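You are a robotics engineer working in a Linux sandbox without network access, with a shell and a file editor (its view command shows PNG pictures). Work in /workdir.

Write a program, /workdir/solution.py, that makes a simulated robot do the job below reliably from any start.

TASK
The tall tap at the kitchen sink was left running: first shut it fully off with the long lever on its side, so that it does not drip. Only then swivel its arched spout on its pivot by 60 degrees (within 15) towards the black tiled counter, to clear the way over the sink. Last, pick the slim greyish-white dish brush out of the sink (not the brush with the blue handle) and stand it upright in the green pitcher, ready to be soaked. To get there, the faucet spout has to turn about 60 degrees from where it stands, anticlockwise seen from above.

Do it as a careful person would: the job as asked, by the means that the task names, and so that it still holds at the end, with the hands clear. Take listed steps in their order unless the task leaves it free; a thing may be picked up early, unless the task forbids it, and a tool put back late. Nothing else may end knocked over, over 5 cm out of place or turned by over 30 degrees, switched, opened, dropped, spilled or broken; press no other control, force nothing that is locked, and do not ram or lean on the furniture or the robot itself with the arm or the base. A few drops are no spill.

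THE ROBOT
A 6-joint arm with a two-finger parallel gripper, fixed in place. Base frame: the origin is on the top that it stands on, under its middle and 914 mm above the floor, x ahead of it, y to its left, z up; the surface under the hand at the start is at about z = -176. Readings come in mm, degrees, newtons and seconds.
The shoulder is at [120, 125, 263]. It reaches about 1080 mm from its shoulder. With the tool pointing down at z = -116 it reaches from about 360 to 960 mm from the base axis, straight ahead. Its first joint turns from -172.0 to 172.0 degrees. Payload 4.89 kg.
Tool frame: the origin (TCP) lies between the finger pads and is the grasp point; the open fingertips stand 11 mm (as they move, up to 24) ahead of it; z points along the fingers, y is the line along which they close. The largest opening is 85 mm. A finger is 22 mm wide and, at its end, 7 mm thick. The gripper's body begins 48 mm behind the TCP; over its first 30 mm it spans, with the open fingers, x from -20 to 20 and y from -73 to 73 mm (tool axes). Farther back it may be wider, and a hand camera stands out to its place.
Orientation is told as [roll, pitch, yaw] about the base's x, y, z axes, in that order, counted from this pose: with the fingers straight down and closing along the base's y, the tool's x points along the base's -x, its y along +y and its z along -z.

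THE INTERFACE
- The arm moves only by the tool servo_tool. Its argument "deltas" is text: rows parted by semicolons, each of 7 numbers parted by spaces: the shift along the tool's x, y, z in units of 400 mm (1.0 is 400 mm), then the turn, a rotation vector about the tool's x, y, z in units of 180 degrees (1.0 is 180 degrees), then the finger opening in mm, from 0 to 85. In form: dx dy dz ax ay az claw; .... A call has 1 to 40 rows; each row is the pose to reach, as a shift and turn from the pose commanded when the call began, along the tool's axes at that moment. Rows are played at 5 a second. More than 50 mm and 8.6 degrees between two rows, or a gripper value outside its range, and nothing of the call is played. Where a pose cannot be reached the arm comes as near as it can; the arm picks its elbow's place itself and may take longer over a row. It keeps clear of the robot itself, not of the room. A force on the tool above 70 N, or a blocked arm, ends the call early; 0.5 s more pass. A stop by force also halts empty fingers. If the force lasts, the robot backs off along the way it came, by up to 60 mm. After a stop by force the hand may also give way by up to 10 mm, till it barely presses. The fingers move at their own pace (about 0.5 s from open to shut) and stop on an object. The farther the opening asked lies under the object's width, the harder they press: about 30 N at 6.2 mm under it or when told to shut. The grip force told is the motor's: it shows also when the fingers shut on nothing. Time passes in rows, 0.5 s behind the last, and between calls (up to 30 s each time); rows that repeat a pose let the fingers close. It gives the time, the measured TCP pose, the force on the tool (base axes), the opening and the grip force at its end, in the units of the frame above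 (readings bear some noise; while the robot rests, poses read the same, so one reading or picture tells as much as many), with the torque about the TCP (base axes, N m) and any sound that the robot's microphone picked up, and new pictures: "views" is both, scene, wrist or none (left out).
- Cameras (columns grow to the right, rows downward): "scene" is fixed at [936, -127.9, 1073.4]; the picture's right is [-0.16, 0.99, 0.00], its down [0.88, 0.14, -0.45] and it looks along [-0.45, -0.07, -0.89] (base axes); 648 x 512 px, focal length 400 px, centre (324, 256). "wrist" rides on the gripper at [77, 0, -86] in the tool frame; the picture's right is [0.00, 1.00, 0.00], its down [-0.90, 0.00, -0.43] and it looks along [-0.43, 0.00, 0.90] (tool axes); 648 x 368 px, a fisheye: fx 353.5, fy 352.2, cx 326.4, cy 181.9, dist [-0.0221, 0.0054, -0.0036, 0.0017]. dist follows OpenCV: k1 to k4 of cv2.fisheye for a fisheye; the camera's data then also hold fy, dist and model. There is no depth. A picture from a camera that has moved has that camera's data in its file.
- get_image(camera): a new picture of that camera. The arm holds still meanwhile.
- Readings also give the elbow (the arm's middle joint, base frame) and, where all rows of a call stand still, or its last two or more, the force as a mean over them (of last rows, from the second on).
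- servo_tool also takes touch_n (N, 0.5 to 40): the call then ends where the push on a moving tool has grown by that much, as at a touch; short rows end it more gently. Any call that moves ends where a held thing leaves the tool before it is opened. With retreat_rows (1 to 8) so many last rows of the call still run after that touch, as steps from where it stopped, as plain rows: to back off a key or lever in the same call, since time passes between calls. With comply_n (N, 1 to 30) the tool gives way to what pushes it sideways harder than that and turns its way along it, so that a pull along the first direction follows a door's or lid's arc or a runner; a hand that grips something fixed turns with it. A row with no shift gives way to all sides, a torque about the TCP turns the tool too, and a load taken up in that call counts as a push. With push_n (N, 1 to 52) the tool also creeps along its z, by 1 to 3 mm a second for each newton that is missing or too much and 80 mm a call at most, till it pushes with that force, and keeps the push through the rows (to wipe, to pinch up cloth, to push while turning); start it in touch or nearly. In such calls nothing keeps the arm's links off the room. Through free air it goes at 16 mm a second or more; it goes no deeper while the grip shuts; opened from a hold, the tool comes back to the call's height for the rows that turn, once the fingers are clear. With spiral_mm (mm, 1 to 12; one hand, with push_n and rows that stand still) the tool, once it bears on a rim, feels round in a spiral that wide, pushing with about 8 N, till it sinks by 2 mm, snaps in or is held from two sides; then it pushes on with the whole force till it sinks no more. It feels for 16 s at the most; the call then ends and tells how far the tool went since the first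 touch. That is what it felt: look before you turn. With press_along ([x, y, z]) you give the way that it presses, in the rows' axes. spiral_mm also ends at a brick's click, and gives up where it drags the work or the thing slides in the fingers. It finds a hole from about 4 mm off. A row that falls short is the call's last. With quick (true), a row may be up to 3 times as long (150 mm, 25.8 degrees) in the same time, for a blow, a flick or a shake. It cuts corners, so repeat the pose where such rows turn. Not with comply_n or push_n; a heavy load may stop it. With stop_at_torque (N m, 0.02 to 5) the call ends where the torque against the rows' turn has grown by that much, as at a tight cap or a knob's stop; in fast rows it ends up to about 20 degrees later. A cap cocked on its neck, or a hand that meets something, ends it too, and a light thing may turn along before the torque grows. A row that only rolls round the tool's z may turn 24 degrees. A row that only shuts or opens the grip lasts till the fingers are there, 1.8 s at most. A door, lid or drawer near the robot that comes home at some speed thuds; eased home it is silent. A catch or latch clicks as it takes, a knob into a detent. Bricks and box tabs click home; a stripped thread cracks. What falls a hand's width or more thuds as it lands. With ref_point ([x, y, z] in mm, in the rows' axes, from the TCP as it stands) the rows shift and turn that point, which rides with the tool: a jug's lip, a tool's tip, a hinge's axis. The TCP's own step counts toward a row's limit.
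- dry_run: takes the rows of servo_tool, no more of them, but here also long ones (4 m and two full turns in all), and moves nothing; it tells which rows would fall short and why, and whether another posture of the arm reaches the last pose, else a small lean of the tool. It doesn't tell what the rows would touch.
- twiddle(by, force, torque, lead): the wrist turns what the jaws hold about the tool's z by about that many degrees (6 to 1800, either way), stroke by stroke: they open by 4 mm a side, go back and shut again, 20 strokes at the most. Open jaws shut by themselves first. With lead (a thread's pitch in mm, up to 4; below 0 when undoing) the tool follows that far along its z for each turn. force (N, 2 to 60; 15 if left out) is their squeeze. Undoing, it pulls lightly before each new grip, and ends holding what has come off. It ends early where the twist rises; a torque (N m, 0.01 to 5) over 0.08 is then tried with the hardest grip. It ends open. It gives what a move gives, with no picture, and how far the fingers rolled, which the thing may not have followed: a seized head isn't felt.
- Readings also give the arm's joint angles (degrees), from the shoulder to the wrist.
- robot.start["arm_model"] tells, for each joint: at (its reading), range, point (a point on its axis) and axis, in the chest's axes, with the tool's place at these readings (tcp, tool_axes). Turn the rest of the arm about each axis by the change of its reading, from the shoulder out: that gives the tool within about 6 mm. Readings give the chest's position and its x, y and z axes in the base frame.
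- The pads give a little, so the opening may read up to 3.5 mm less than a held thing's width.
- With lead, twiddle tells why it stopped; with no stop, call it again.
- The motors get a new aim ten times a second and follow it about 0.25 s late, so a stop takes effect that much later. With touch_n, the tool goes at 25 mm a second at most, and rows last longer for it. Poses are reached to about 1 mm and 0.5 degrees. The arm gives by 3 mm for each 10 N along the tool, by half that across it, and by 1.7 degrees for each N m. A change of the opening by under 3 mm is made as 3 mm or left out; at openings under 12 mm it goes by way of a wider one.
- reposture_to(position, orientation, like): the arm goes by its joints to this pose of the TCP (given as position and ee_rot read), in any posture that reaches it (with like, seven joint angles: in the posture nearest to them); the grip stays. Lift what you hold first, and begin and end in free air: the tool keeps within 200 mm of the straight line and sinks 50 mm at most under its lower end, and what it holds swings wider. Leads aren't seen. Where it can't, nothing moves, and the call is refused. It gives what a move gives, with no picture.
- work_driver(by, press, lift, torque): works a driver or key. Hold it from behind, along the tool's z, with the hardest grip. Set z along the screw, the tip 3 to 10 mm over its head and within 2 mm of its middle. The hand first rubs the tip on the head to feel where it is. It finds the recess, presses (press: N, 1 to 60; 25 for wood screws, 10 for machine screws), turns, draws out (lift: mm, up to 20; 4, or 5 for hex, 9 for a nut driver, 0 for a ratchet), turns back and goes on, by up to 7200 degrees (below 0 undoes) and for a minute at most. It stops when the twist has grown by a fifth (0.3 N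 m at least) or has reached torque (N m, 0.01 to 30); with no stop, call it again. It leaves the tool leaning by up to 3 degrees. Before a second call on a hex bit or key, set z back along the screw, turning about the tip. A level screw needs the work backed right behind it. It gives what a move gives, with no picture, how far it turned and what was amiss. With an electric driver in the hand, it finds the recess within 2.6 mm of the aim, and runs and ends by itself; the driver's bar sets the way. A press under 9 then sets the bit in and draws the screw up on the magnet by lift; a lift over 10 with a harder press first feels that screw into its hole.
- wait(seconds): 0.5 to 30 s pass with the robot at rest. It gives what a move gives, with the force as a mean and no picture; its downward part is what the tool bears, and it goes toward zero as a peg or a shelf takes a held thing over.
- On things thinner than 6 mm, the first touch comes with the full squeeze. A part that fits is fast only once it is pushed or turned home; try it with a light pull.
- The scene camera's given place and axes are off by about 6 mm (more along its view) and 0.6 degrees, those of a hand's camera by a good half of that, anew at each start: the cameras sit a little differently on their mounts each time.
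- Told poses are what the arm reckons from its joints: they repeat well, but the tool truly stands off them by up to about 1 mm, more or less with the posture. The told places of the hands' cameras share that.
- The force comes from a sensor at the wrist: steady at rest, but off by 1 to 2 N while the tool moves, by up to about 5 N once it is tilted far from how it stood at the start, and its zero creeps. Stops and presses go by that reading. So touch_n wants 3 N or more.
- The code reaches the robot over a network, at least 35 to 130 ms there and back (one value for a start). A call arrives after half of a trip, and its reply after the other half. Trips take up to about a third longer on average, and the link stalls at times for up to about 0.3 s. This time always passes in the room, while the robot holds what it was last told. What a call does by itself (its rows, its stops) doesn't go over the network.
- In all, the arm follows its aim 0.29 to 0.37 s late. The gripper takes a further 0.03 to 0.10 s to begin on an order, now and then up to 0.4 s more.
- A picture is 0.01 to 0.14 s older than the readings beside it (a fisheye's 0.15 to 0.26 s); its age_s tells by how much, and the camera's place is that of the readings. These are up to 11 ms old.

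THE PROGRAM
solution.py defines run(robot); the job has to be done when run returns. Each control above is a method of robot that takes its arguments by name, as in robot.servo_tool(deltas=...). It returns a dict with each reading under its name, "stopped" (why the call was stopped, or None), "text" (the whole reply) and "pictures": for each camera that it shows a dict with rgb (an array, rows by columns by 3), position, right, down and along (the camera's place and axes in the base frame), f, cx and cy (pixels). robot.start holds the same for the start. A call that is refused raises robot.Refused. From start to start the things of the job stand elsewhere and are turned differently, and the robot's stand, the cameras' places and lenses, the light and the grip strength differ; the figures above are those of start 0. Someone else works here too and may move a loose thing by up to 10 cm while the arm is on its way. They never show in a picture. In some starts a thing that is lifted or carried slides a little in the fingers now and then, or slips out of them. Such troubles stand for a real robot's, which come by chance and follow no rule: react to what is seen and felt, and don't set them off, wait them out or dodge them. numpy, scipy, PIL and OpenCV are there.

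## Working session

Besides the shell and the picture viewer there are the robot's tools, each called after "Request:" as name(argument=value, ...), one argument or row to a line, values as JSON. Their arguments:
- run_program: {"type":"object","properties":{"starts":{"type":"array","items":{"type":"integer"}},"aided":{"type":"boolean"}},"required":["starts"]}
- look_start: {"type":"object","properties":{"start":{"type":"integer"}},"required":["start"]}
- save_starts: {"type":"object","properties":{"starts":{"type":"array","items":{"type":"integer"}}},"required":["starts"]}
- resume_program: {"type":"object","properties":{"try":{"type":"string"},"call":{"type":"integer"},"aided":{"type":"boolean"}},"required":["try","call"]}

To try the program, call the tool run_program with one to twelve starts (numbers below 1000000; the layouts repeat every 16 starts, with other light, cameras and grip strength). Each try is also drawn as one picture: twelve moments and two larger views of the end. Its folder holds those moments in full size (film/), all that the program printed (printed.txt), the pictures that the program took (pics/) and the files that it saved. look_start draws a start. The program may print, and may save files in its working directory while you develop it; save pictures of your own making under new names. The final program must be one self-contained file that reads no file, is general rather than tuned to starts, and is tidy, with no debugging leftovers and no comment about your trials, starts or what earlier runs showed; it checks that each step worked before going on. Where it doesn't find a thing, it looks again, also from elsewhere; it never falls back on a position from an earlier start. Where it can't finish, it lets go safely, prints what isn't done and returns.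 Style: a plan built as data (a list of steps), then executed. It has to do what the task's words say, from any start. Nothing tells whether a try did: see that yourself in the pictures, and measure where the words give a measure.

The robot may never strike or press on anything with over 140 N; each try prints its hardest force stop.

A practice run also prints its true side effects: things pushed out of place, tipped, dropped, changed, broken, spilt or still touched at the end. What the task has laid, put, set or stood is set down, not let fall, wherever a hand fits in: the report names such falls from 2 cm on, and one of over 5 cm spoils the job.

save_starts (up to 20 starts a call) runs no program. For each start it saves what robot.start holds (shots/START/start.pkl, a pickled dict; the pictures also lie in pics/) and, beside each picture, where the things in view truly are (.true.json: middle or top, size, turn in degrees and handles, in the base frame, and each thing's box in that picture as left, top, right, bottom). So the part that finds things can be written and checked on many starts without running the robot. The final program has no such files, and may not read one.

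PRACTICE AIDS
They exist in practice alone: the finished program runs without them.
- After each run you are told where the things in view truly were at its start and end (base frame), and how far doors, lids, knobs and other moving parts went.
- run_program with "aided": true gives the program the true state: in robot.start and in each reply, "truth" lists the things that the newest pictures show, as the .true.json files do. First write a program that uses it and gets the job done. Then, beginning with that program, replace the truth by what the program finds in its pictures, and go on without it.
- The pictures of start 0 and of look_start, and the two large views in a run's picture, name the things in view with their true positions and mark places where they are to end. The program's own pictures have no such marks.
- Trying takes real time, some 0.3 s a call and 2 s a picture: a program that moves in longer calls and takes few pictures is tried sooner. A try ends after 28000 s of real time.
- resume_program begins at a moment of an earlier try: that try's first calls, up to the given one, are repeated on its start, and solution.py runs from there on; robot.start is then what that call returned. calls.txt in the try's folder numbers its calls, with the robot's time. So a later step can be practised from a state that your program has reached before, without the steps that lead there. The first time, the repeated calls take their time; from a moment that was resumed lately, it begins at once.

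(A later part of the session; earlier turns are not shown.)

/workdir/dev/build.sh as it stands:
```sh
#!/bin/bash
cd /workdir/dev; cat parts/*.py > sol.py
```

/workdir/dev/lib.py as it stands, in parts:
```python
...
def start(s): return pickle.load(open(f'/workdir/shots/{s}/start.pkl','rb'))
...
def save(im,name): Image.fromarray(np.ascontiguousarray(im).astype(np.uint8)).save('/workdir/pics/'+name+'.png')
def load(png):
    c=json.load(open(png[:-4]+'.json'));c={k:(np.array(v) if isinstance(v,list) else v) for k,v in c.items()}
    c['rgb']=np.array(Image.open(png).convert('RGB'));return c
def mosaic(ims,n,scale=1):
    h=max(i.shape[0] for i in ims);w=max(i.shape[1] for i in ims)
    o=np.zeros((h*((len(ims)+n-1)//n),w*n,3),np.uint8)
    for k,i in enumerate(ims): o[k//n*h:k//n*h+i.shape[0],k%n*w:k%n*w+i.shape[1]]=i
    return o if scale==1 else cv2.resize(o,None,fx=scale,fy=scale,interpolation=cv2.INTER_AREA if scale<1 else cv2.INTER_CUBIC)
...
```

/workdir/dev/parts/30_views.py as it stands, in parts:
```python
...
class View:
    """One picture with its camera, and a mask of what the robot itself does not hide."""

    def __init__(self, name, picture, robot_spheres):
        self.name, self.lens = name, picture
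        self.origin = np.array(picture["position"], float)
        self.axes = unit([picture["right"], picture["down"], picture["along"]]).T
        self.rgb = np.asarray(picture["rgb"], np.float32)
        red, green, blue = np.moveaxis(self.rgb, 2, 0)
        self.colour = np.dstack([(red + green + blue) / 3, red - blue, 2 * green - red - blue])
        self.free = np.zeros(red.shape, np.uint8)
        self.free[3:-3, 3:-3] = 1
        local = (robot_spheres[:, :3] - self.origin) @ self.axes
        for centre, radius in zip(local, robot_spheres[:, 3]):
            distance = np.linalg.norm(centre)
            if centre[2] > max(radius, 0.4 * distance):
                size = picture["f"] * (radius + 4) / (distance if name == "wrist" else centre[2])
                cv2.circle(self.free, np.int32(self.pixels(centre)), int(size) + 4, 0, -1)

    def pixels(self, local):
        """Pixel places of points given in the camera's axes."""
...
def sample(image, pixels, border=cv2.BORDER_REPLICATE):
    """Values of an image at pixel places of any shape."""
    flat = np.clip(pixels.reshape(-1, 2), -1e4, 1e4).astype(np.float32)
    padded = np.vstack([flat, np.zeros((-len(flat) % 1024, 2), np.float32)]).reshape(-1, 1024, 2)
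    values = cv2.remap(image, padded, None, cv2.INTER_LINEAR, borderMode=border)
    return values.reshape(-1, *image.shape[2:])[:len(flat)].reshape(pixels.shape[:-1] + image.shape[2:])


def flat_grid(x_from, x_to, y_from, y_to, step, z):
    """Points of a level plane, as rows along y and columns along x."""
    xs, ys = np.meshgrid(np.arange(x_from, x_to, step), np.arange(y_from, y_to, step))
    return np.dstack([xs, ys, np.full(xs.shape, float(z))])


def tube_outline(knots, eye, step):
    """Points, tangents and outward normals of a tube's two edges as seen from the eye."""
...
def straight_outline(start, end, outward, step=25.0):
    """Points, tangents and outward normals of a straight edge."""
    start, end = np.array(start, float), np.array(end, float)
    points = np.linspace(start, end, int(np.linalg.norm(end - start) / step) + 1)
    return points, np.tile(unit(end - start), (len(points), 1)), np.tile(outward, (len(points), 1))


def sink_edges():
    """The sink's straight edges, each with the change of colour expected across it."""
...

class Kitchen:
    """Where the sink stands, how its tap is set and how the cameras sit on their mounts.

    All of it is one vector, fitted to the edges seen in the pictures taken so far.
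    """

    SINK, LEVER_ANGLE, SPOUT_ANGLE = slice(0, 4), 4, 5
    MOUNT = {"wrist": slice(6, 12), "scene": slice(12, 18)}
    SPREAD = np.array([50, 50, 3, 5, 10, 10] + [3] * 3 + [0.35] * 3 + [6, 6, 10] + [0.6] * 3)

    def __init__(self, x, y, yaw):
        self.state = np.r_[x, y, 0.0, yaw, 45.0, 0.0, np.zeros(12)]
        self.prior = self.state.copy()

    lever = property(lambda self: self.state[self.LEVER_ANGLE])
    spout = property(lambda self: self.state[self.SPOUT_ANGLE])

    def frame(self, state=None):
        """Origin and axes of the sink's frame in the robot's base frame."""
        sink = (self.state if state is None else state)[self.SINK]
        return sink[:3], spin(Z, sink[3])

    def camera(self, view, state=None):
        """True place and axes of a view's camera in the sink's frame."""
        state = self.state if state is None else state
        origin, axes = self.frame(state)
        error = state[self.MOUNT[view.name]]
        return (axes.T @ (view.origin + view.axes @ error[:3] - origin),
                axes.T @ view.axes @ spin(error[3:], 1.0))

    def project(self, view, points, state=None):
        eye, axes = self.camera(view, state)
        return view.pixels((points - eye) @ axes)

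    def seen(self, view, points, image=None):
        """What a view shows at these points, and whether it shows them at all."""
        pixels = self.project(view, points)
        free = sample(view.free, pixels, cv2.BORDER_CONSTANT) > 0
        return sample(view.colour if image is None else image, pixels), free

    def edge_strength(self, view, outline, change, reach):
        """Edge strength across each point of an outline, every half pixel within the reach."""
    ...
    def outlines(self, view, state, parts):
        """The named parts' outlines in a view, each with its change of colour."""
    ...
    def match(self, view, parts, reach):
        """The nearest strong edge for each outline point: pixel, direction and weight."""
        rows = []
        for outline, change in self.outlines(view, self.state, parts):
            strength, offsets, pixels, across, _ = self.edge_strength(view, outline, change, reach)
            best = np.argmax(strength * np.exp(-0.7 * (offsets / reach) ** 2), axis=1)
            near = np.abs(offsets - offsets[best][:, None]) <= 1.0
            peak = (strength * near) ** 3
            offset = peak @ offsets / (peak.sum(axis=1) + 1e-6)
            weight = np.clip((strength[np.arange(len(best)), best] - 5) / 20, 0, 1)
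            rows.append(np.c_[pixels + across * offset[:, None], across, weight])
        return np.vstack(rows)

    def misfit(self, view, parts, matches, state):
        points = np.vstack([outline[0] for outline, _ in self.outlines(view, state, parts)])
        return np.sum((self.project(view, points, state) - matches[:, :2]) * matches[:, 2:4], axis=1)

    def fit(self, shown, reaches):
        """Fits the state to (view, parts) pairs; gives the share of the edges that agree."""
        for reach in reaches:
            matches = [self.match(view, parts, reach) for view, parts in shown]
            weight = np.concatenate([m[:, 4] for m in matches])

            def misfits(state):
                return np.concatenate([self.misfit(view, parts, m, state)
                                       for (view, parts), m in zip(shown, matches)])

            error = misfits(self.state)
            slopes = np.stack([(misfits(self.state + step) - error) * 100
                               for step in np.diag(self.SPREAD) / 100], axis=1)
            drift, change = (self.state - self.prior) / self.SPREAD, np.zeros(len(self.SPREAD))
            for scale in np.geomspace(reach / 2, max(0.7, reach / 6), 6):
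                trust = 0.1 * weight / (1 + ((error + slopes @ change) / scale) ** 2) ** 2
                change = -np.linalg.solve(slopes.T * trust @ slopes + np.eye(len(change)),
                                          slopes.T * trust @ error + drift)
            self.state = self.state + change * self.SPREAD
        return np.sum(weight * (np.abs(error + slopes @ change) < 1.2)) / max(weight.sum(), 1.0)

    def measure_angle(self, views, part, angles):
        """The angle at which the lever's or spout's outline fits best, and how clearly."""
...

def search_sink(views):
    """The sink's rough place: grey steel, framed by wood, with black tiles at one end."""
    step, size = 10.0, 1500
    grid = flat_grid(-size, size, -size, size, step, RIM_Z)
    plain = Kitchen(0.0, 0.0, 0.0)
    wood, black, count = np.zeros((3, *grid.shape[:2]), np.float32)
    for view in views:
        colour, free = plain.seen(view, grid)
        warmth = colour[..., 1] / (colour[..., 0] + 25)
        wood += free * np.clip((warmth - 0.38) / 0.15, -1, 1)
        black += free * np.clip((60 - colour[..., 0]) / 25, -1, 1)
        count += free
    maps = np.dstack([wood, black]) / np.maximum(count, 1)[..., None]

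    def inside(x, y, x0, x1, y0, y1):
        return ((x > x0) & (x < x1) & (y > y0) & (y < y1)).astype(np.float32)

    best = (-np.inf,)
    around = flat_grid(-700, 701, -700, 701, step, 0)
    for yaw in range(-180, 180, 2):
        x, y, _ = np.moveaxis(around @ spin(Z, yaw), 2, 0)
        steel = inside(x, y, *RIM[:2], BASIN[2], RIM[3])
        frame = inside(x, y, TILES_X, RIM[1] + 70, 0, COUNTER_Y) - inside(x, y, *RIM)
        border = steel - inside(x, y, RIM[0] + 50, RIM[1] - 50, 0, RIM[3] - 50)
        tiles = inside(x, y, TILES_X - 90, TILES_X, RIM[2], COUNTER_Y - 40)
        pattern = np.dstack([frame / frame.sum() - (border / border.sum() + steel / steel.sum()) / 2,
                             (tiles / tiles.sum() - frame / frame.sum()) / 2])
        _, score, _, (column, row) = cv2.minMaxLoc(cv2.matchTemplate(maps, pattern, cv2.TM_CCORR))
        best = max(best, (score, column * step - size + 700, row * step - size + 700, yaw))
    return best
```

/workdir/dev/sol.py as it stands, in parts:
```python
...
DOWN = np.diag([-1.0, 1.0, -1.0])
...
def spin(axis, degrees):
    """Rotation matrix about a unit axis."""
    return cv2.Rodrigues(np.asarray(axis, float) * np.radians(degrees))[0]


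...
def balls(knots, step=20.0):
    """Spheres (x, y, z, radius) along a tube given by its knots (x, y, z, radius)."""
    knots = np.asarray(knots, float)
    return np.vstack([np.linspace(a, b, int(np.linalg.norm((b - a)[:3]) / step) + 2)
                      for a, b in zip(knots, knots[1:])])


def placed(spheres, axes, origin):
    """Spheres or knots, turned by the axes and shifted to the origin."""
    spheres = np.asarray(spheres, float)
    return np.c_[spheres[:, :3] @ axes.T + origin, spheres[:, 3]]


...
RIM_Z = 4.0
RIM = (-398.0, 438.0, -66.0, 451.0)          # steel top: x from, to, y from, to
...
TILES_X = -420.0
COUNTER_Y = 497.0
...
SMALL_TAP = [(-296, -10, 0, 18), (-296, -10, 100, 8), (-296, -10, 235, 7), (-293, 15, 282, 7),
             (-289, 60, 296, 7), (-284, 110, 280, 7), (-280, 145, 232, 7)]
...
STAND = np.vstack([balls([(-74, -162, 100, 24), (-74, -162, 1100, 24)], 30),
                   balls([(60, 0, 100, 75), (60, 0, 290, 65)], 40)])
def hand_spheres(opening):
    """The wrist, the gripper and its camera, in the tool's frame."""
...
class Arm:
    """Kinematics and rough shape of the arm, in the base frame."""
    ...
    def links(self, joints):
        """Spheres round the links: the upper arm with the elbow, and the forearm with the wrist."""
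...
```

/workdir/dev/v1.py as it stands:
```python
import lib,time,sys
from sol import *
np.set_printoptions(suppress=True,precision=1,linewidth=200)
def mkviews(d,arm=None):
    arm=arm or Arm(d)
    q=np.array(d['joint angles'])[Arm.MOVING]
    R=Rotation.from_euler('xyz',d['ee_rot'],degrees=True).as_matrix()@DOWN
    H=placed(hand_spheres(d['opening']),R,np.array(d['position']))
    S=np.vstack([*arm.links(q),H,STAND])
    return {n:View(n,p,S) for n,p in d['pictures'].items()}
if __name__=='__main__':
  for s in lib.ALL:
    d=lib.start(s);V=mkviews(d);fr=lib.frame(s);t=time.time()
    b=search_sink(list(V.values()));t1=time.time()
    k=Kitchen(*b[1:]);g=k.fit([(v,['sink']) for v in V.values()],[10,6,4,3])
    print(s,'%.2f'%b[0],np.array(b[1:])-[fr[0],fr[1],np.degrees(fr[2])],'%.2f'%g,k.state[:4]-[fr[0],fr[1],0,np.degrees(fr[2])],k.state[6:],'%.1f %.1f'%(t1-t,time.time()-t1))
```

```bash
cd /workdir/dev; sed -i 's/frame = inside(x, y, TILES_X, RIM\[1\] + 70, 0, COUNTER_Y) - inside(x, y, \*RIM)/frame = inside(x, y, TILES_X, RIM[1] + 70, BASIN[2], COUNTER_Y) - steel/' parts/30_views.py; ./build.sh; python3 v1.py | cut -c1-70
```

```text
0 2.60 [ 10. -10.   0.] 1.00 [4.8 1.4 0.4 0.1] [-0.4  0.2  0.6 -0.1 -0
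1 2.24 [  0. -10.   0.] 0.93 [ 6.1 -3.   0.5 -0. ] [-0.3 -1.  -0.4  0.
2 2.47 [-10.  10.   0.] 0.88 [-0.4 -3.   0.9  0.2] [ 0.4  0.1 -0.1 -0.
3 2.43 [-10. -10.   0.] 0.97 [-7.7 -3.6  1.1 -0.2] [-0.  -0.3  0.6  0.
4 2.65 [  0. -10.   0.] 0.95 [3.4 1.7 0.5 0. ] [-0.3  0.2  0.2 -0.1 -0
5 2.39 [-6. -3.  1.] 0.90 [-4.5 -4.5  0.9  0. ] [ 0.6  0.4  0.4 -0.1  
6 2.43 [-16.  16.  -1.] 0.97 [-8.8  3.3  0.6 -0.1] [ 0.6 -0.7  0.7  0.
7 2.49 [ 10. -10.   0.] 0.95 [ 7.4 -8.6  1.3 -0.2] [ 0.6 -0.6  1.2  0.
8 2.82 [-20.   0.   0.] 0.88 [-7.3  1.4 -0.6  0.1] [ 0.5 -0.1 -0.3  0.
9 2.20 [-10.   0.   0.] 0.86 [-4.8  0.3  0.3 -0.2] [ 0.2  0.   0.2 -0.
10 2.76 [ 10. -10.   0.] 0.96 [-3.3  0.7 -0.4 -0.1] [-0.3  1.  -0.  -0
11 2.78 [-20.   0.   0.] 0.98 [-8.3 -3.8  2.2 -0.1] [ 0.3 -0.8  1.4  0
12 2.78 [  0. -10.   0.] 0.98 [  0.  -13.4   1.4  -0.7] [ 0.1 -0.3  0.
13 2.80 [-10. -10.   0.] 0.90 [  3.6 -10.    0.7   0.1] [ 0.2 -0.9  0.
14 2.42 [  0. -10.   0.] 0.97 [-4.2 -9.6  0.9 -0.2] [ 0.4 -0.2  0.8  0
15 2.61 [  0. -10.   0.] 0.98 [ 1.7 -9.3  1.2  0.1] [ 0.6 -0.6  0.8  0
16 2.81 [-10.   0.   0.] 0.86 [-7.9 -2.   1.4 -0.5] [ 0.2 -0.4  1.3  0
17 2.15 [  0. -10.   0.] 0.95 [-3.4 -7.   0.5  0.2] [-0.7  0.   0.3 -0
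18 2.18 [  0. -10.   0.] 0.82 [-3.8 -4.   1.3 -0.3] [-0.4 -0.6  0.8  0
19 2.14 [0. 0. 0.] 0.88 [-4.1  3.7  1.5  0.1] [ 0.3  0.2  0.5  0.   0.
20 2.71 [-20. -10.   0.] 1.00 [-5.  -3.9 -0.1 -0.1] [ 0.1 -0.  -0.6  0
21 2.38 [-16.  -3.  -1.] 0.95 [-2.6 -2.9 -0.1  0. ] [-0.2 -0.4 -0.2  0
22 2.23 [-6. -4. -1.] 0.84 [-2.6 -4.6 -0.1 -0.2] [-0.1 -0.1  0.   0.  
23 2.48 [-20. -10.   0.] 0.96 [-2.4 -5.8  1.   0.2] [ 0.2 -0.7  0.7  0
24 2.83 [  0. -10.   0.] 0.98 [ 3.4 -8.   0.4  0.1] [ 0.4 -0.3  0.3  0
25 2.88 [0. 0. 0.] 0.98 [ 6.5 -1.6  0.4 -0.1] [-0.  -0.1  0.1  0.1  0.
26 2.74 [-10.   0.   0.] 0.95 [-6.4 -6.1  0.6  0.1] [ 0.3 -0.1  0.5 -0
27 2.68 [0. 0. 0.] 0.99 [-0.4 -8.8  0.8 -0. ] [ 0.3 -0.3  0.1  0.   0.
28 2.95 [-10. -10.   0.] 0.89 [ 2.1 -5.7  0.7  0.1] [-0.2 -0.5 -0.3  0
29 2.64 [-10. -10.   0.] 0.95 [ 1.4  3.   0.8 -0.1] [-0.4 -0.4  0.1  0
30 2.02 [   0. -100.    0.] 0.85 [   2.1 -104.7    0.1    1. ] [ 0.1  
31 2.14 [0. 0. 0.] 0.91 [ 3.8 -2.9  0.8  0.2] [ 0.  -0.1  0.2  0.  -0.
37 2.43 [-6. -3. -1.] 0.99 [-6.2 -1.7  0.4 -0. ] [ 0.   0.1  0.3 -0.  
38 2.47 [-26.  16.  -1.] 0.91 [-20.9  16.9   0.2   0. ] [ 0.1  0.1  0.
53 2.47 [-6.  7. -1.] 0.99 [-5.6 -1.2  0.6 -0.3] [ 0.3  0.1  0.4 -0.1 
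54 1.90 [ 4. -4. -1.] 0.98 [-3.4 -1.8  0.1  0. ] [-0.4  0.7 -0.2 -0.1 
```

```bash
cd /workdir/dev; cat > v2.py <<'E'
from v1 import *
ims=[]
for s in (30,38,54):
    d=lib.start(s);V=mkviews(d);fr=lib.frame(s);k=Kitchen(fr[0],fr[1],np.degrees(fr[2]))
    g=flat_grid(-600,600,-150,600,3,RIM_Z)
    for v in V.values():
        rgb,free=k.seen(v,g,v.rgb);ims.append((rgb*(.3+.7*free[...,None])).astype(np.uint8)[::-1])
    v=V['scene'];c,free=k.seen(v,g);w=c[...,1]/(c[...,0]+25)
    ims.append(np.repeat(np.clip(w*255,0,255)[::-1,:,None],3,2).astype(np.uint8))
lib.save(lib.mosaic(ims,3),'a')
E
python3 v2.py
```

```text
(no output)
```

View /workdir/pics/a.png

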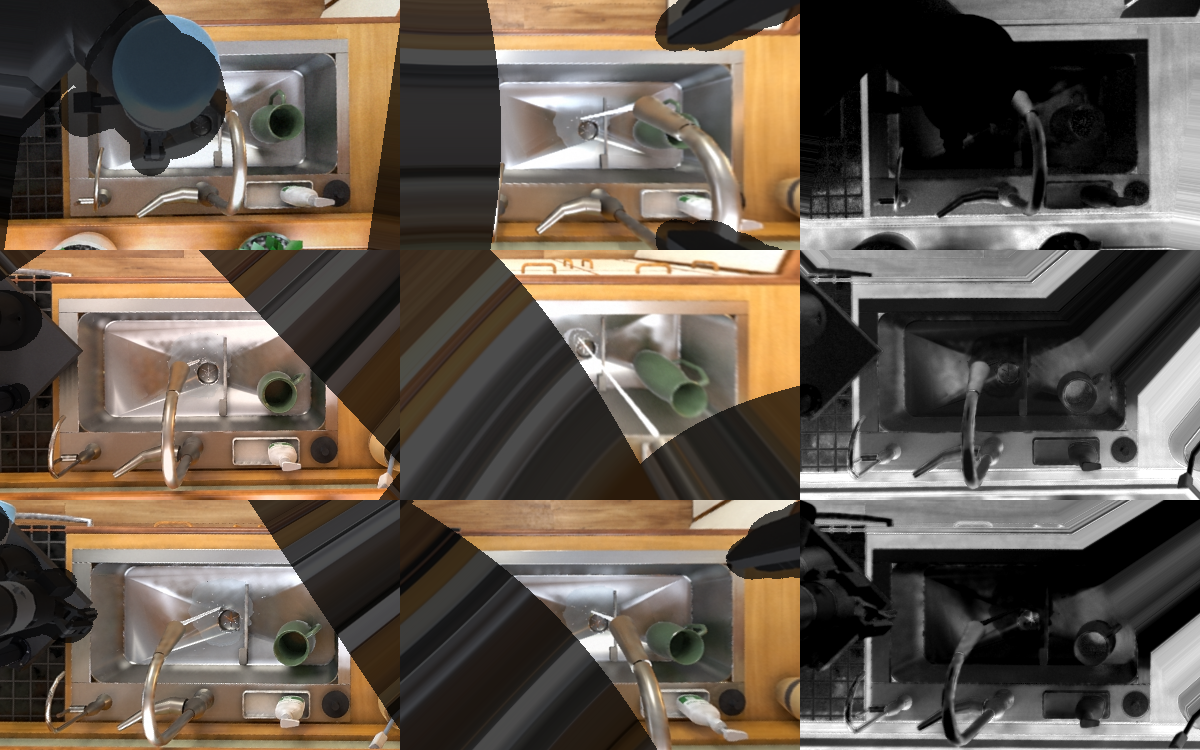

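```bash
cd /workdir/dev; python3 - <<'E'
p='parts/30_views.py';s=open(p).read()
i=s.index('def search_sink')
s=s[:i]+'''def search_sink(views):
    """The likeliest rough places (x, y, yaw) of grey steel framed by wood, with black tiles at one end."""
    step, size, half = 10.0, 1800, 700
    grid = flat_grid(-size, size, -size, size, step, RIM_Z)
    plain = Kitchen(0.0, 0.0, 0.0)
    wood, black, count = np.zeros((3, *grid.shape[:2]), np.float32)
    for view in views:
        colour, free = plain.seen(view, grid)
        warmth = colour[..., 1] / (colour[..., 0] + 25)
        wood += free * np.clip((warmth - 0.42) / 0.25, -1, 1)
        black += free * np.clip((60 - colour[..., 0]) / 25, -1, 1)
        count += free
    maps = np.dstack([wood, black]) / np.maximum(count, 1)[..., None]

    around, found = flat_grid(-half, half + 1, -half, half + 1, step, 0), []
    for yaw in range(-180, 180, 3):
        x, y, _ = np.moveaxis(around @ spin(Z, yaw), 2, 0)

        def inside(x0, x1, y0, y1):
            return ((x > x0) & (x < x1) & (y > y0) & (y < y1)).astype(np.float32)

        steel = inside(*RIM)
        frame = inside(TILES_X, RIM[1] + 50, RIM[2] - 50, COUNTER_Y) - steel
        border = steel - inside(RIM[0] + 50, RIM[1] - 50, RIM[2] + 50, RIM[3] - 50)
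        tiles = inside(TILES_X - 90, TILES_X, RIM[2], COUNTER_Y - 40)
        steel, frame, border, tiles = (part / part.sum() for part in (steel, frame, border, tiles))
        pattern = np.dstack([frame - (border + steel) / 2, (tiles - frame) / 3])
        _, score, _, (column, row) = cv2.minMaxLoc(cv2.matchTemplate(maps, pattern, cv2.TM_CCORR))
        found.append((score, column * step - size + half, row * step - size + half, yaw))
    return [place for _, *place in sorted(found, reverse=True)[:5]]


def locate_sink(views):
    """The kitchen fitted to these views, and the share of the sink's edges that they confirm."""
    fits = []
    for place in search_sink(views):
        kitchen = Kitchen(*place)
        fits.append((kitchen.fit([(view, ["sink"]) for view in views], (14, 10, 6, 4, 3)), kitchen))
    share, kitchen = max(fits, key=lambda fit: fit[0])
    return kitchen, share


'''
s=s.replace("""            weight = np.clip((strength[np.arange(len(best)), best] - 5) / 20, 0, 1)
            rows.append(np.c_[pixels + across * offset[:, None], across, weight])""","""            weight = np.clip((strength[np.arange(len(best)), best] - 5) / 20, 0, 1)
            rows.append(np.c_[pixels + across * offset[:, None], across, weight, free])""").replace("strength, offsets, pixels, across, _ = self.edge_strength(view, outline, change, reach)","strength, offsets, pixels, across, free = self.edge_strength(view, outline, change, reach)")
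s=s.replace("weight = np.concatenate([m[:, 4] for m in matches])","weight, free = np.vstack(matches)[:, 4:].T").replace("/ max(weight.sum(), 1.0)","/ (free.sum() + 10)")
open(p,'w').write(s)
E
./build.sh; cat > v3.py <<'E'
from v1 import *
import sol
E=[];res={i:[] for i in range(8)}
for s in lib.ALL:
    d=lib.start(s);V=list(mkviews(d).values());fr=lib.frame(s);t=time.time()
    k,g=locate_sink(V);e=k.state[:4]-[fr[0],fr[1],0,np.degrees(fr[2])];e[:3]=e[:3]@spin(Z,np.degrees(fr[2]));E.append(e)
    print(s,'%.2f'%g,e,'%.1f'%(time.time()-t),end=' | ' if len(E)%3 else '\n')
    for v in V:
        m=k.match(v,['sink'],3);r=k.misfit(v,['sink'],m,k.state);i=0
        for j,((p,t,n),_) in enumerate(sink_edges()):
            sc=np.sum((k.project(v,p+n)-k.project(v,p))*m[i:i+len(p),2:4],1);w=m[i:i+len(p),4]>.5
            if w.sum()>5: res[j].append((np.median(-r[i:i+len(p)][w]/sc[w]),(k.camera(v)[0]-p.mean(0))@n[0]/(k.camera(v)[0][2]),v.name=='wrist'))
            i+=len(p)
print(np.mean(E,0),np.std(E,0))
for j in res:
    r=np.array(res[j]);print(j,len(r),'outward offset',np.median(r[:,0]).round(1),'sd',r[:,0].std().round(1),'slope',np.polyfit(r[:,1],r[:,0],1),'wrist',np.median(r[r[:,2]>0,0]).round(1))
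E
python3 v3.py
```

```text
0 0.95 [4.  1.6 0.4 0. ] 1.2 | 1 0.83 [ 5.8 -3.   0.5 -0. ] 1.2 | 2 0.81 [-0.4 -3.   1.   0.2] 1.1
3 0.89 [-8.1 -3.5  1.2 -0.2] 1.1 | 4 0.89 [ 3.3  1.8  0.5 -0. ] 1.1 | 5 0.82 [ 0.8 -6.4  0.8  0.1] 1.1
6 0.82 [-9.1 -3.7  0.6 -0.1] 1.1 | 7 0.84 [ 7.5 -8.4  1.3 -0.2] 1.2 | 8 0.84 [-6.7  1.6 -0.6  0.1] 1.1
9 0.75 [-5.1  0.4  0.2 -0.2] 1.2 | 10 0.91 [-2.5  0.8 -0.5 -0.1] 1.2 | 11 0.88 [-5.7 -3.7  2.2 -0.1] 1.2
12 0.86 [ -0.5 -13.3   1.4  -0.7] 1.2 | 13 0.84 [ 3.4 -9.9  0.7  0.1] 1.1 | 14 0.89 [-4.1 -9.5  0.9 -0.2] 1.2
15 0.88 [ 1.7 -9.2  1.2  0.1] 1.1 | 16 0.77 [-8.  -1.9  1.4 -0.5] 1.1 | 17 0.88 [-1.7 -2.7  0.4  0.3] 1.1
18 0.76 [-4.6 -3.7  1.3 -0.4] 1.1 | 19 0.79 [-4.6  3.7  1.5  0. ] 1.1 | 20 0.93 [-5.7 -3.6 -0.1 -0.2] 1.1
21 0.86 [ 1.3 -3.8 -0.2  0.1] 1.1 | 22 0.61 [ 2.2 -5.2 -0.  -0.1] 1.1 | 23 0.88 [-3.4 -5.5  1.   0.1] 1.1
24 0.91 [ 2.5 -7.7  0.5  0. ] 1.1 | 25 0.91 [ 7.1 -1.5  0.4 -0.1] 1.2 | 26 0.89 [-7.3 -6.1  0.7  0. ] 1.1
27 0.86 [-0.2 -8.6  0.9  0. ] 1.2 | 28 0.86 [ 3.4 -5.7  0.7  0.1] 1.2 | 29 0.89 [ 1.   3.   0.8 -0.1] 1.2
30 0.89 [-1.3 -0.5  0.6  0.6] 1.1 | 31 0.83 [ 3.4 -2.8  0.8  0.1] 1.1 | 37 0.89 [-2.5 -5.5  0.4  0. ] 1.1
38 0.80 [-7.4 -1.2  1.1 -0. ] 1.1 | 53 0.93 [-3.7 -4.8  0.6 -0.4] 1.1 | 54 0.89 [-1.4 -3.6  0.1 -0. ] 1.1
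[-1.3 -3.8  0.7 -0. ] [4.5 3.9 0.6 0.2]
0 72 outward offset 1.0 sd 0.5 slope [-0.9  0.7] wrist 0.4
1 42 outward offset 0.8 sd 0.4 slope [0.8 1. ] wrist 1.0
2 64 outward offset -0.4 sd 1.2 slope [-0.8 -1.1] wrist -0.3
3 44 outward offset 0.3 sd 0.4 slope [-0.2  0.4] wrist 0.3
4 72 outward offset -0.3 sd 0.4 slope [ 0.6 -0.3] wrist -0.3
5 69 outward offset 1.4 sd 1.4 slope [0.1 1.6] wrist 1.4
6 39 outward offset -0.3 sd 1.0 slope [-0.2 -0.6] wrist -0.3
7 64 outward offset 0.5 sd 1.2 slope [-0.4  0.4] wrist 0.5
```

```bash
cd /workdir/dev; cat > v4.py <<'E'
from v1 import *
ims=[]
for s in (6,25,22):
    d=lib.start(s);v=mkviews(d)['wrist'];R=Rotation.from_euler('xyz',d['ee_rot'],degrees=True).as_matrix()@DOWN;p=np.array(d['position'])
    print((v.origin-p)@R,(R.T@v.axes).T.round(4).tolist(),d['opening'])
    im=cv2.resize(v.rgb[215:368,130:530].astype(np.uint8),None,fx=3,fy=3,interpolation=cv2.INTER_CUBIC)
    for sg in(-1,1):
        h=d['opening']/2
        P=np.array([(11,sg*h,-26),(11,sg*h,11),(-11,sg*h,11),(-11,sg*h,-26),(11,sg*h,-26),(11,sg*(h+7),-26),(11,sg*(h+7),11),(11,sg*h,11)])
        uv=(v.pixels((P@R.T+p-v.origin)@v.axes)-[130,215]+.5)*3-.5
        cv2.polylines(im,[np.int32(uv*16)],False,(0,255,255),1,cv2.LINE_AA,4)
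    ims.append(im)
lib.save(np.vstack(ims),'a')
E
python3 v4.py
```

```text
[ 77.4   1.1 -85.8] [[0.0008, 1.0, 0.0005], [-0.9029, 0.001, -0.4298], [-0.4298, 0.0, 0.9029]] 85.1
[ 75.5   0.6 -84.9] [[0.0015, 1.0, 0.0021], [-0.9024, 0.0023, -0.431], [-0.431, -0.0012, 0.9024]] 85.3
[ 76.2  -0.9 -85.9] [[0.0002, 1.0, -0.0001], [-0.9026, 0.0001, -0.4304], [-0.4304, 0.0002, 0.9026]] 85.2
```

View /workdir/pics/a.png

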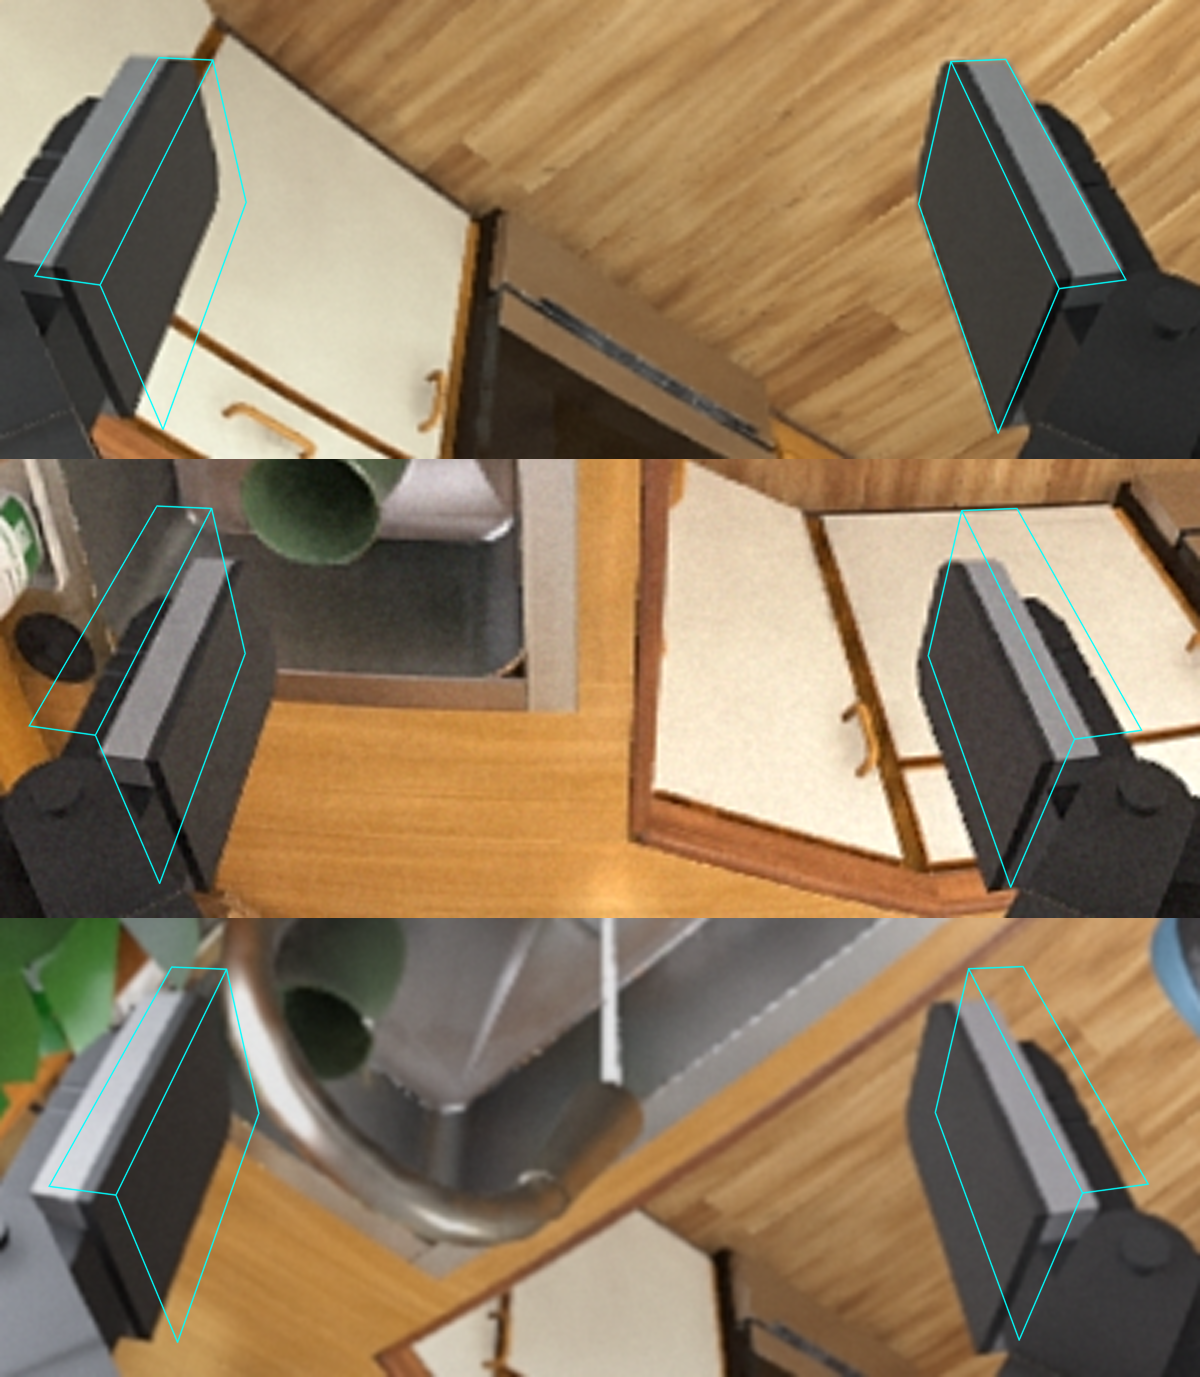

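```bash
cd /workdir/dev; python3 - <<'E'
p='parts/30_views.py';s=open(p).read()
s=s.replace('''    def __init__(self, name, picture, robot_spheres):
        self.name, self.lens = name, picture
''','''    def __init__(self, name, picture, tool, robot_spheres):
        self.name, self.lens, self.tool = name, picture, tool
''')
s=s.replace('''class Kitchen:
''','''def hand_camera_shift(views):
    """How far the hand camera sits from its told place, from the pads of the wide open fingers."""
    edges = []
    for side in (-1, 1):
        inner, steel, outer = side * 42.6, side * 43.9, side * 50.0
        edges += [straight_outline((11, steel, -23), (11, steel, 8), side * Y, 3),
                  straight_outline((11, steel + side, -26.5), (11, outer - side, -26.5), Z, 1),
                  straight_outline((11, steel + side, 11), (11, outer - side, 11), Z, 1),
                  straight_outline((-11, inner, -22), (-11, inner, 6), -X, 3),
                  straight_outline((-6, inner, 11), (6, inner, 11), Z, 3)]
    points, _, normals = (np.vstack(part) for part in zip(*edges))
    shift = np.zeros(3)
    for reach, count in ((11, 23), (1.5, 13)):
        steps = np.linspace(-reach, reach, count)
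        shifts = shift + np.stack(np.meshgrid(steps, steps, steps), axis=-1).reshape(-1, 1, 3)
        score = 0
        for view in views:
            tcp, axes = view.tool
            bright, dark = (sample(view.colour[..., 0].copy(), view.pixels(
                ((points + gap * normals) @ axes.T + tcp - view.origin) @ view.axes - shifts))
                for gap in (0.04 * reach + 0.35, -0.04 * reach - 0.35))
            score = score + np.tanh(np.abs(np.log((bright + 10) / (dark + 10))) * 2).mean(axis=1)
        shift = shifts[np.argmax(score), 0]
    return shift, score.max() / len(views)


class Kitchen:
''')
open(p,'w').write(s)
p='v1.py';s=open(p).read()
s=s.replace("View(n,p,S)","View(n,p,(np.array(d['position']),R),S)")
open(p,'w').write(s)
E
./build.sh; cat > v5.py <<'E'
from v1 import *
T=[];ims=[]
for s in lib.ALL:
    d=lib.start(s);v=mkviews(d)['wrist'];t0=time.time();t,g=hand_camera_shift([v]);T.append(t);print(s,t,'%.2f %.1fs'%(g,time.time()-t0),end=' | ' if len(T)%4 else '\n')
    p,R=v.tool
    im=cv2.resize(v.rgb[215:368,130:230].astype(np.uint8),None,fx=1.4,fy=1.4,interpolation=cv2.INTER_CUBIC)
    sg=-1;h=42.6
    P=np.array([(11,sg*h,-26.5),(11,sg*h,11),(-11,sg*h,11),(-11,sg*h,-26.5),(11,sg*h,-26.5),(11,sg*(h+7.4),-26.5),(11,sg*(h+7.4),11),(11,sg*h,11)])
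    uv=(v.pixels((P@R.T+p-v.origin)@v.axes-t)-[130,215]+.5)*1.4-.5
    cv2.polylines(im,[np.int32(uv*16)],False,(0,255,255),1,cv2.LINE_AA,4);ims.append(im)
print(np.mean(T,0),np.std(T,0));lib.save(lib.mosaic(ims,9),'a')
E
python3 v5.py
```

```text
0 [-4.  1. -3.] 0.62 0.1s | 1 [-1.8 -5.5 -7.5] 0.55 0.1s | 2 [-0.2  0.  -2.2] 0.51 0.1s | 3 [ 2. -2. -3.] 0.51 0.1s
4 [-4.   3.5  4.8] 0.59 0.1s | 5 [0.  4.2 3.2] 0.63 0.1s | 6 [1.8 2.5 2.8] 0.66 0.1s | 7 [ 3.  -7.5 -3.8] 0.55 0.1s
8 [-1.2  1.  -7.2] 0.58 0.1s | 9 [-2.8  0.8 -2.2] 0.52 0.1s | 10 [-2.2  2.8 -2.8] 0.60 0.1s | 11 [0.  0.8 5.2] 0.53 0.1s
12 [ 1.2 -3.8  1.5] 0.49 0.1s | 13 [ 3.2 -1.5 -1.2] 0.57 0.1s | 14 [ 4.5  2.  -2.5] 0.49 0.1s | 15 [ 3.5 -1.  -1.8] 0.49 0.1s
16 [0.  2.2 9.2] 0.64 0.1s | 17 [ 2.   3.2 -3.5] 0.52 0.1s | 18 [-1.  -2.5 -2.5] 0.62 0.1s | 19 [-3.   1.5  1.8] 0.54 0.1s
20 [ -2.   -1.2 -11.2] 0.60 0.1s | 21 [ 4.   4.2 -1.8] 0.64 0.1s | 22 [ 4.  -1.8 -1.5] 0.48 0.1s | 23 [1.  3.5 0.2] 0.55 0.1s
24 [ 2.5 -0.2 -1.8] 0.53 0.1s | 25 [-1.5 -5.5 -9.8] 0.64 0.1s | 26 [0.2 1.5 1.2] 0.58 0.1s | 27 [ 1.8 -1.2 -2. ] 0.59 0.1s
28 [ 0.2 -1.8 -5.5] 0.56 0.1s | 29 [-2.8 -3.2 -0.5] 0.55 0.1s | 30 [ 1.  1. -3.] 0.55 0.1s | 31 [-2.   0.5  3.5] 0.55 0.1s
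37 [-2.   0.  -1.8] 0.60 0.1s | 38 [-1.5 -3.2  3.5] 0.54 0.1s | 53 [ 0.8 -0.8 -4. ] 0.62 0.1s | 54 [-0.5  2.8 -6.2] 0.66 0.1s
[ 0.1 -0.1 -1.5] [2.3 2.8 4.2]
```

View /workdir/pics/a.png

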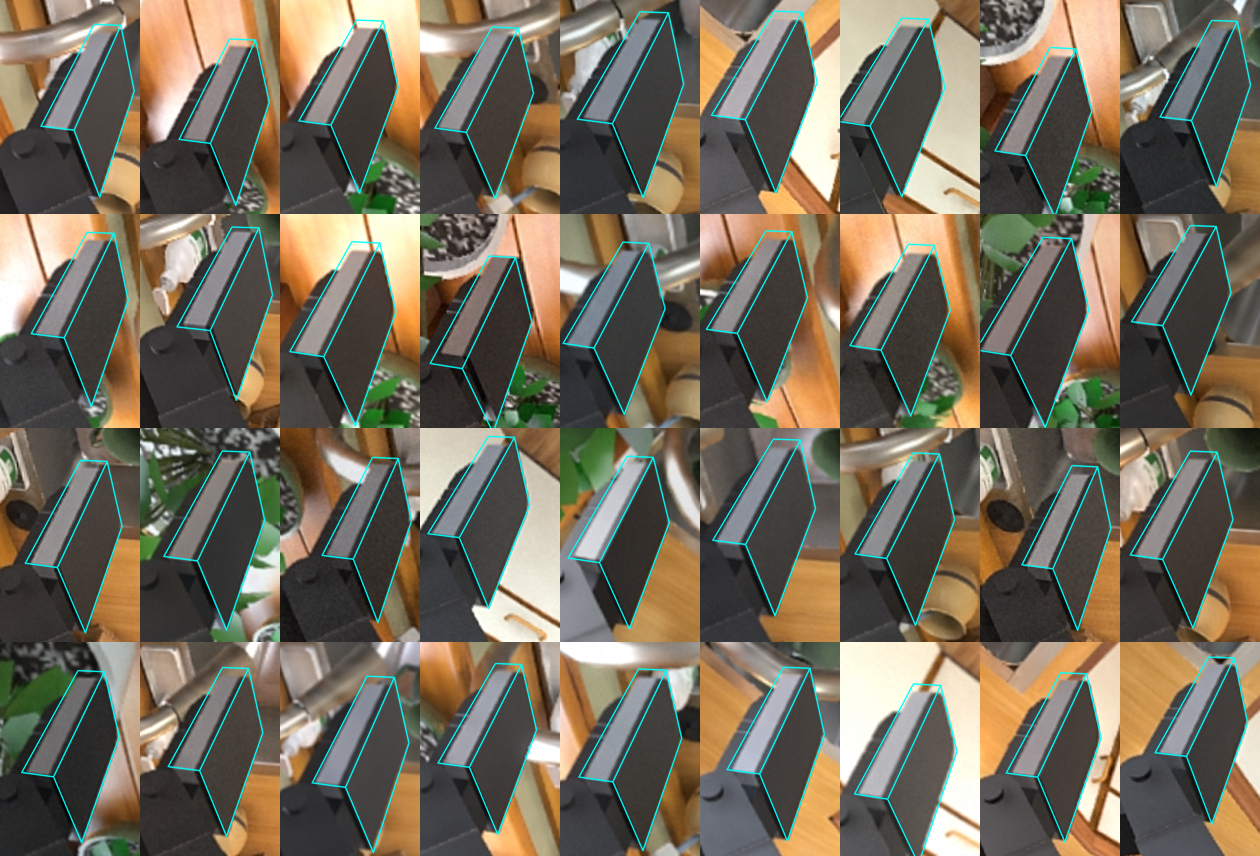

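```bash
cd /workdir/dev; python3 - <<'E'
p='parts/30_views.py';s=open(p).read()
s=s.replace("straight_outline((11, steel + side, 11), (11, outer - side, 11), Z, 1)","straight_outline((11, steel + side, 9.3), (11, outer - side, 9.3), Z, 1)")
s=s.replace("shift + np.stack(np.meshgrid(steps, steps, steps), axis=-1)","shift + np.stack(np.meshgrid(steps, steps, 1.6 * steps), axis=-1)")
s=s.replace("""        error = state[self.MOUNT[view.name]]
        return (axes.T @ (view.origin + view.axes @ error[:3] - origin),
                axes.T @ view.axes @ spin(error[3:], 1.0))""","""        error = state[self.MOUNT[view.name]]
        tilt = spin(error[3:], 1.0)
        shift = error[:3] + (self.PADS - tilt @ self.PADS if view.name == "wrist" else 0.0)
        return axes.T @ (view.origin + view.axes @ shift - origin), axes.T @ view.axes @ tilt""")
s=s.replace("""    SPREAD = np.array([50, 50, 3, 5, 10, 10] + [3] * 3 + [0.35] * 3 + [6, 6, 10] + [0.6] * 3)

    def __init__(self, x, y, yaw):
        self.state = np.r_[x, y, 0.0, yaw, 45.0, 0.0, np.zeros(12)]""","""    SPREAD = np.array([50, 50, 3, 5, 10, 10] + [0.5, 0.5, 1] + [0.35] * 3 + [6, 6, 10] + [0.6] * 3)
    PADS = np.array([0.0, 35.0, 100.0])      # the hand camera's tilt is counted about the pads

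    def __init__(self, x=0.0, y=0.0, yaw=0.0, hand_shift=(0.0, 0.0, 0.0)):
        self.state = np.r_[x, y, 0.0, yaw, 45.0, 0.0, hand_shift, np.zeros(9)]""")
s=s.replace("plain = Kitchen(0.0, 0.0, 0.0)","plain = Kitchen()")
s=s.replace("""    fits = []
    for place in search_sink(views):
        kitchen = Kitchen(*place)""","""    shift, fits = hand_camera_shift([view for view in views if view.name == "wrist"]), []
    for place in search_sink(views):
        kitchen = Kitchen(*place, shift)""").replace("return shift, score.max() / len(views)","return shift")
open(p,'w').write(s)
E
./build.sh; cat > dv.py <<'E'
import lib,time,sys,re,ast,glob,pickle
from sol import *
import sol
np.set_printoptions(suppress=True,precision=1,linewidth=200)
def mkviews(d,arm):
    q=np.array(d['joint angles'])[Arm.MOVING]
    R=Rotation.from_euler('xyz',d['ee_rot'],degrees=True).as_matrix()@DOWN
    H=placed(hand_spheres(d['opening']),R,np.array(d['position']))
    S=np.vstack([*arm.links(q),H,STAND])
    return {n:View(n,p,(np.array(d['position']),R),S) for n,p in d['pictures'].items()}
def overlay(k,v,parts=('sink','lever','spout'),scale=1,extra=()):
    im=cv2.resize((v.rgb*(.6+.4*v.free[...,None])).astype(np.uint8),None,fx=scale,fy=scale,interpolation=cv2.INTER_CUBIC)
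    P=[o[0] for o,_ in k.outlines(v,k.state,parts)]+list(extra)
    for p in P:
        for uv in k.project(v,p): cv2.circle(im,np.int32(((uv+.5)*scale-.5)*16),16,(0,255,255),-1,cv2.LINE_AA,4)
    return im
E
cat > v6.py <<'E'
from dv import *
d0=lib.start(0);arm=Arm(d0);V=[mkviews(d0,arm)]
for i,l in enumerate(open('../runs/004_start0/printed.txt'),1):
    m=re.findall(r'\[.*?\]',l)
    if len(m)<4: continue
    d={'position':ast.literal_eval(m[1]),'ee_rot':ast.literal_eval(m[2]),'joint angles':ast.literal_eval(m[3]),'opening':85.2,'pictures':{c:lib.load(f'../runs/004_start0/pics/{i:03d}_{c}.png') for c in('wrist','scene')}}
    V.append(mkviews(d,arm))
for v in V: print(hand_camera_shift([v['wrist']]),end='')
k,g=locate_sink([V[0]['scene']]+[V[i]['wrist'] for i in(0,1,2)]);print(g,k.state)
shown=[(V[0]['scene'],['sink','spout','lever'])]+[(V[i]['wrist'],['sink','spout','lever']) for i in(0,1,2,3,4,6,7,8,9,10,12)]
print(k.fit(shown,(8,6,4,3,2)),k.state)
print(k.measure_angle([V[3]['wrist']],'lever',np.arange(-10,70.)),k.measure_angle([V[2]['wrist']],'spout',np.arange(-90,90.)),k.measure_angle([V[0]['scene']],'spout',np.arange(-90,90.)))
S=[tube_outline(np.array(SMALL_TAP,float),k.camera(V[3]['wrist'])[0],15)[0]]
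lib.save(lib.mosaic([overlay(k,V[i]['wrist'],extra=[balls(SMALL_TAP)[:,:3]]) for i in(1,2,3,6,8,12)],2),'a')
E
python3 v6.py
```

```text
[-4.   0.8 -2.8][-4.2  1.  -3.6][-3.   0.8 -2.8][-2.5  0.5 -2.8][-2.2  0.2 -2.8][-2.5 -0.2 -3.2][-2.5  0.  -3.2][-3.   0.5 -2.8][-3.5  0.8 -2.4][-3.2  0.5 -2. ][-4.   1.  -2.8][-4.   0.5 -3.6][-4.   0.8 -3.2][-4.   0.8 -2.8]0.8634435359450358 [ 611.4 -391.7    1.8    0.1   45.     0.    -4.     1.    -2.6    0.1   -0.     0.1    1.2   -2.1    1.5    0.5    0.1   -0.4]
0.6115725574872899 [ 609.1 -389.7    0.1    0.    49.4   -0.2   -3.9    0.9   -3.     0.3   -0.     0.     0.6   -1.1    2.4    0.6    0.2   -0.4]
(np.float64(19.0), np.float64(0.014115743694620986)) (np.float64(0.0), np.float64(0.23658577414690696)) (np.float64(0.0), np.float64(0.14212433745086916))
```

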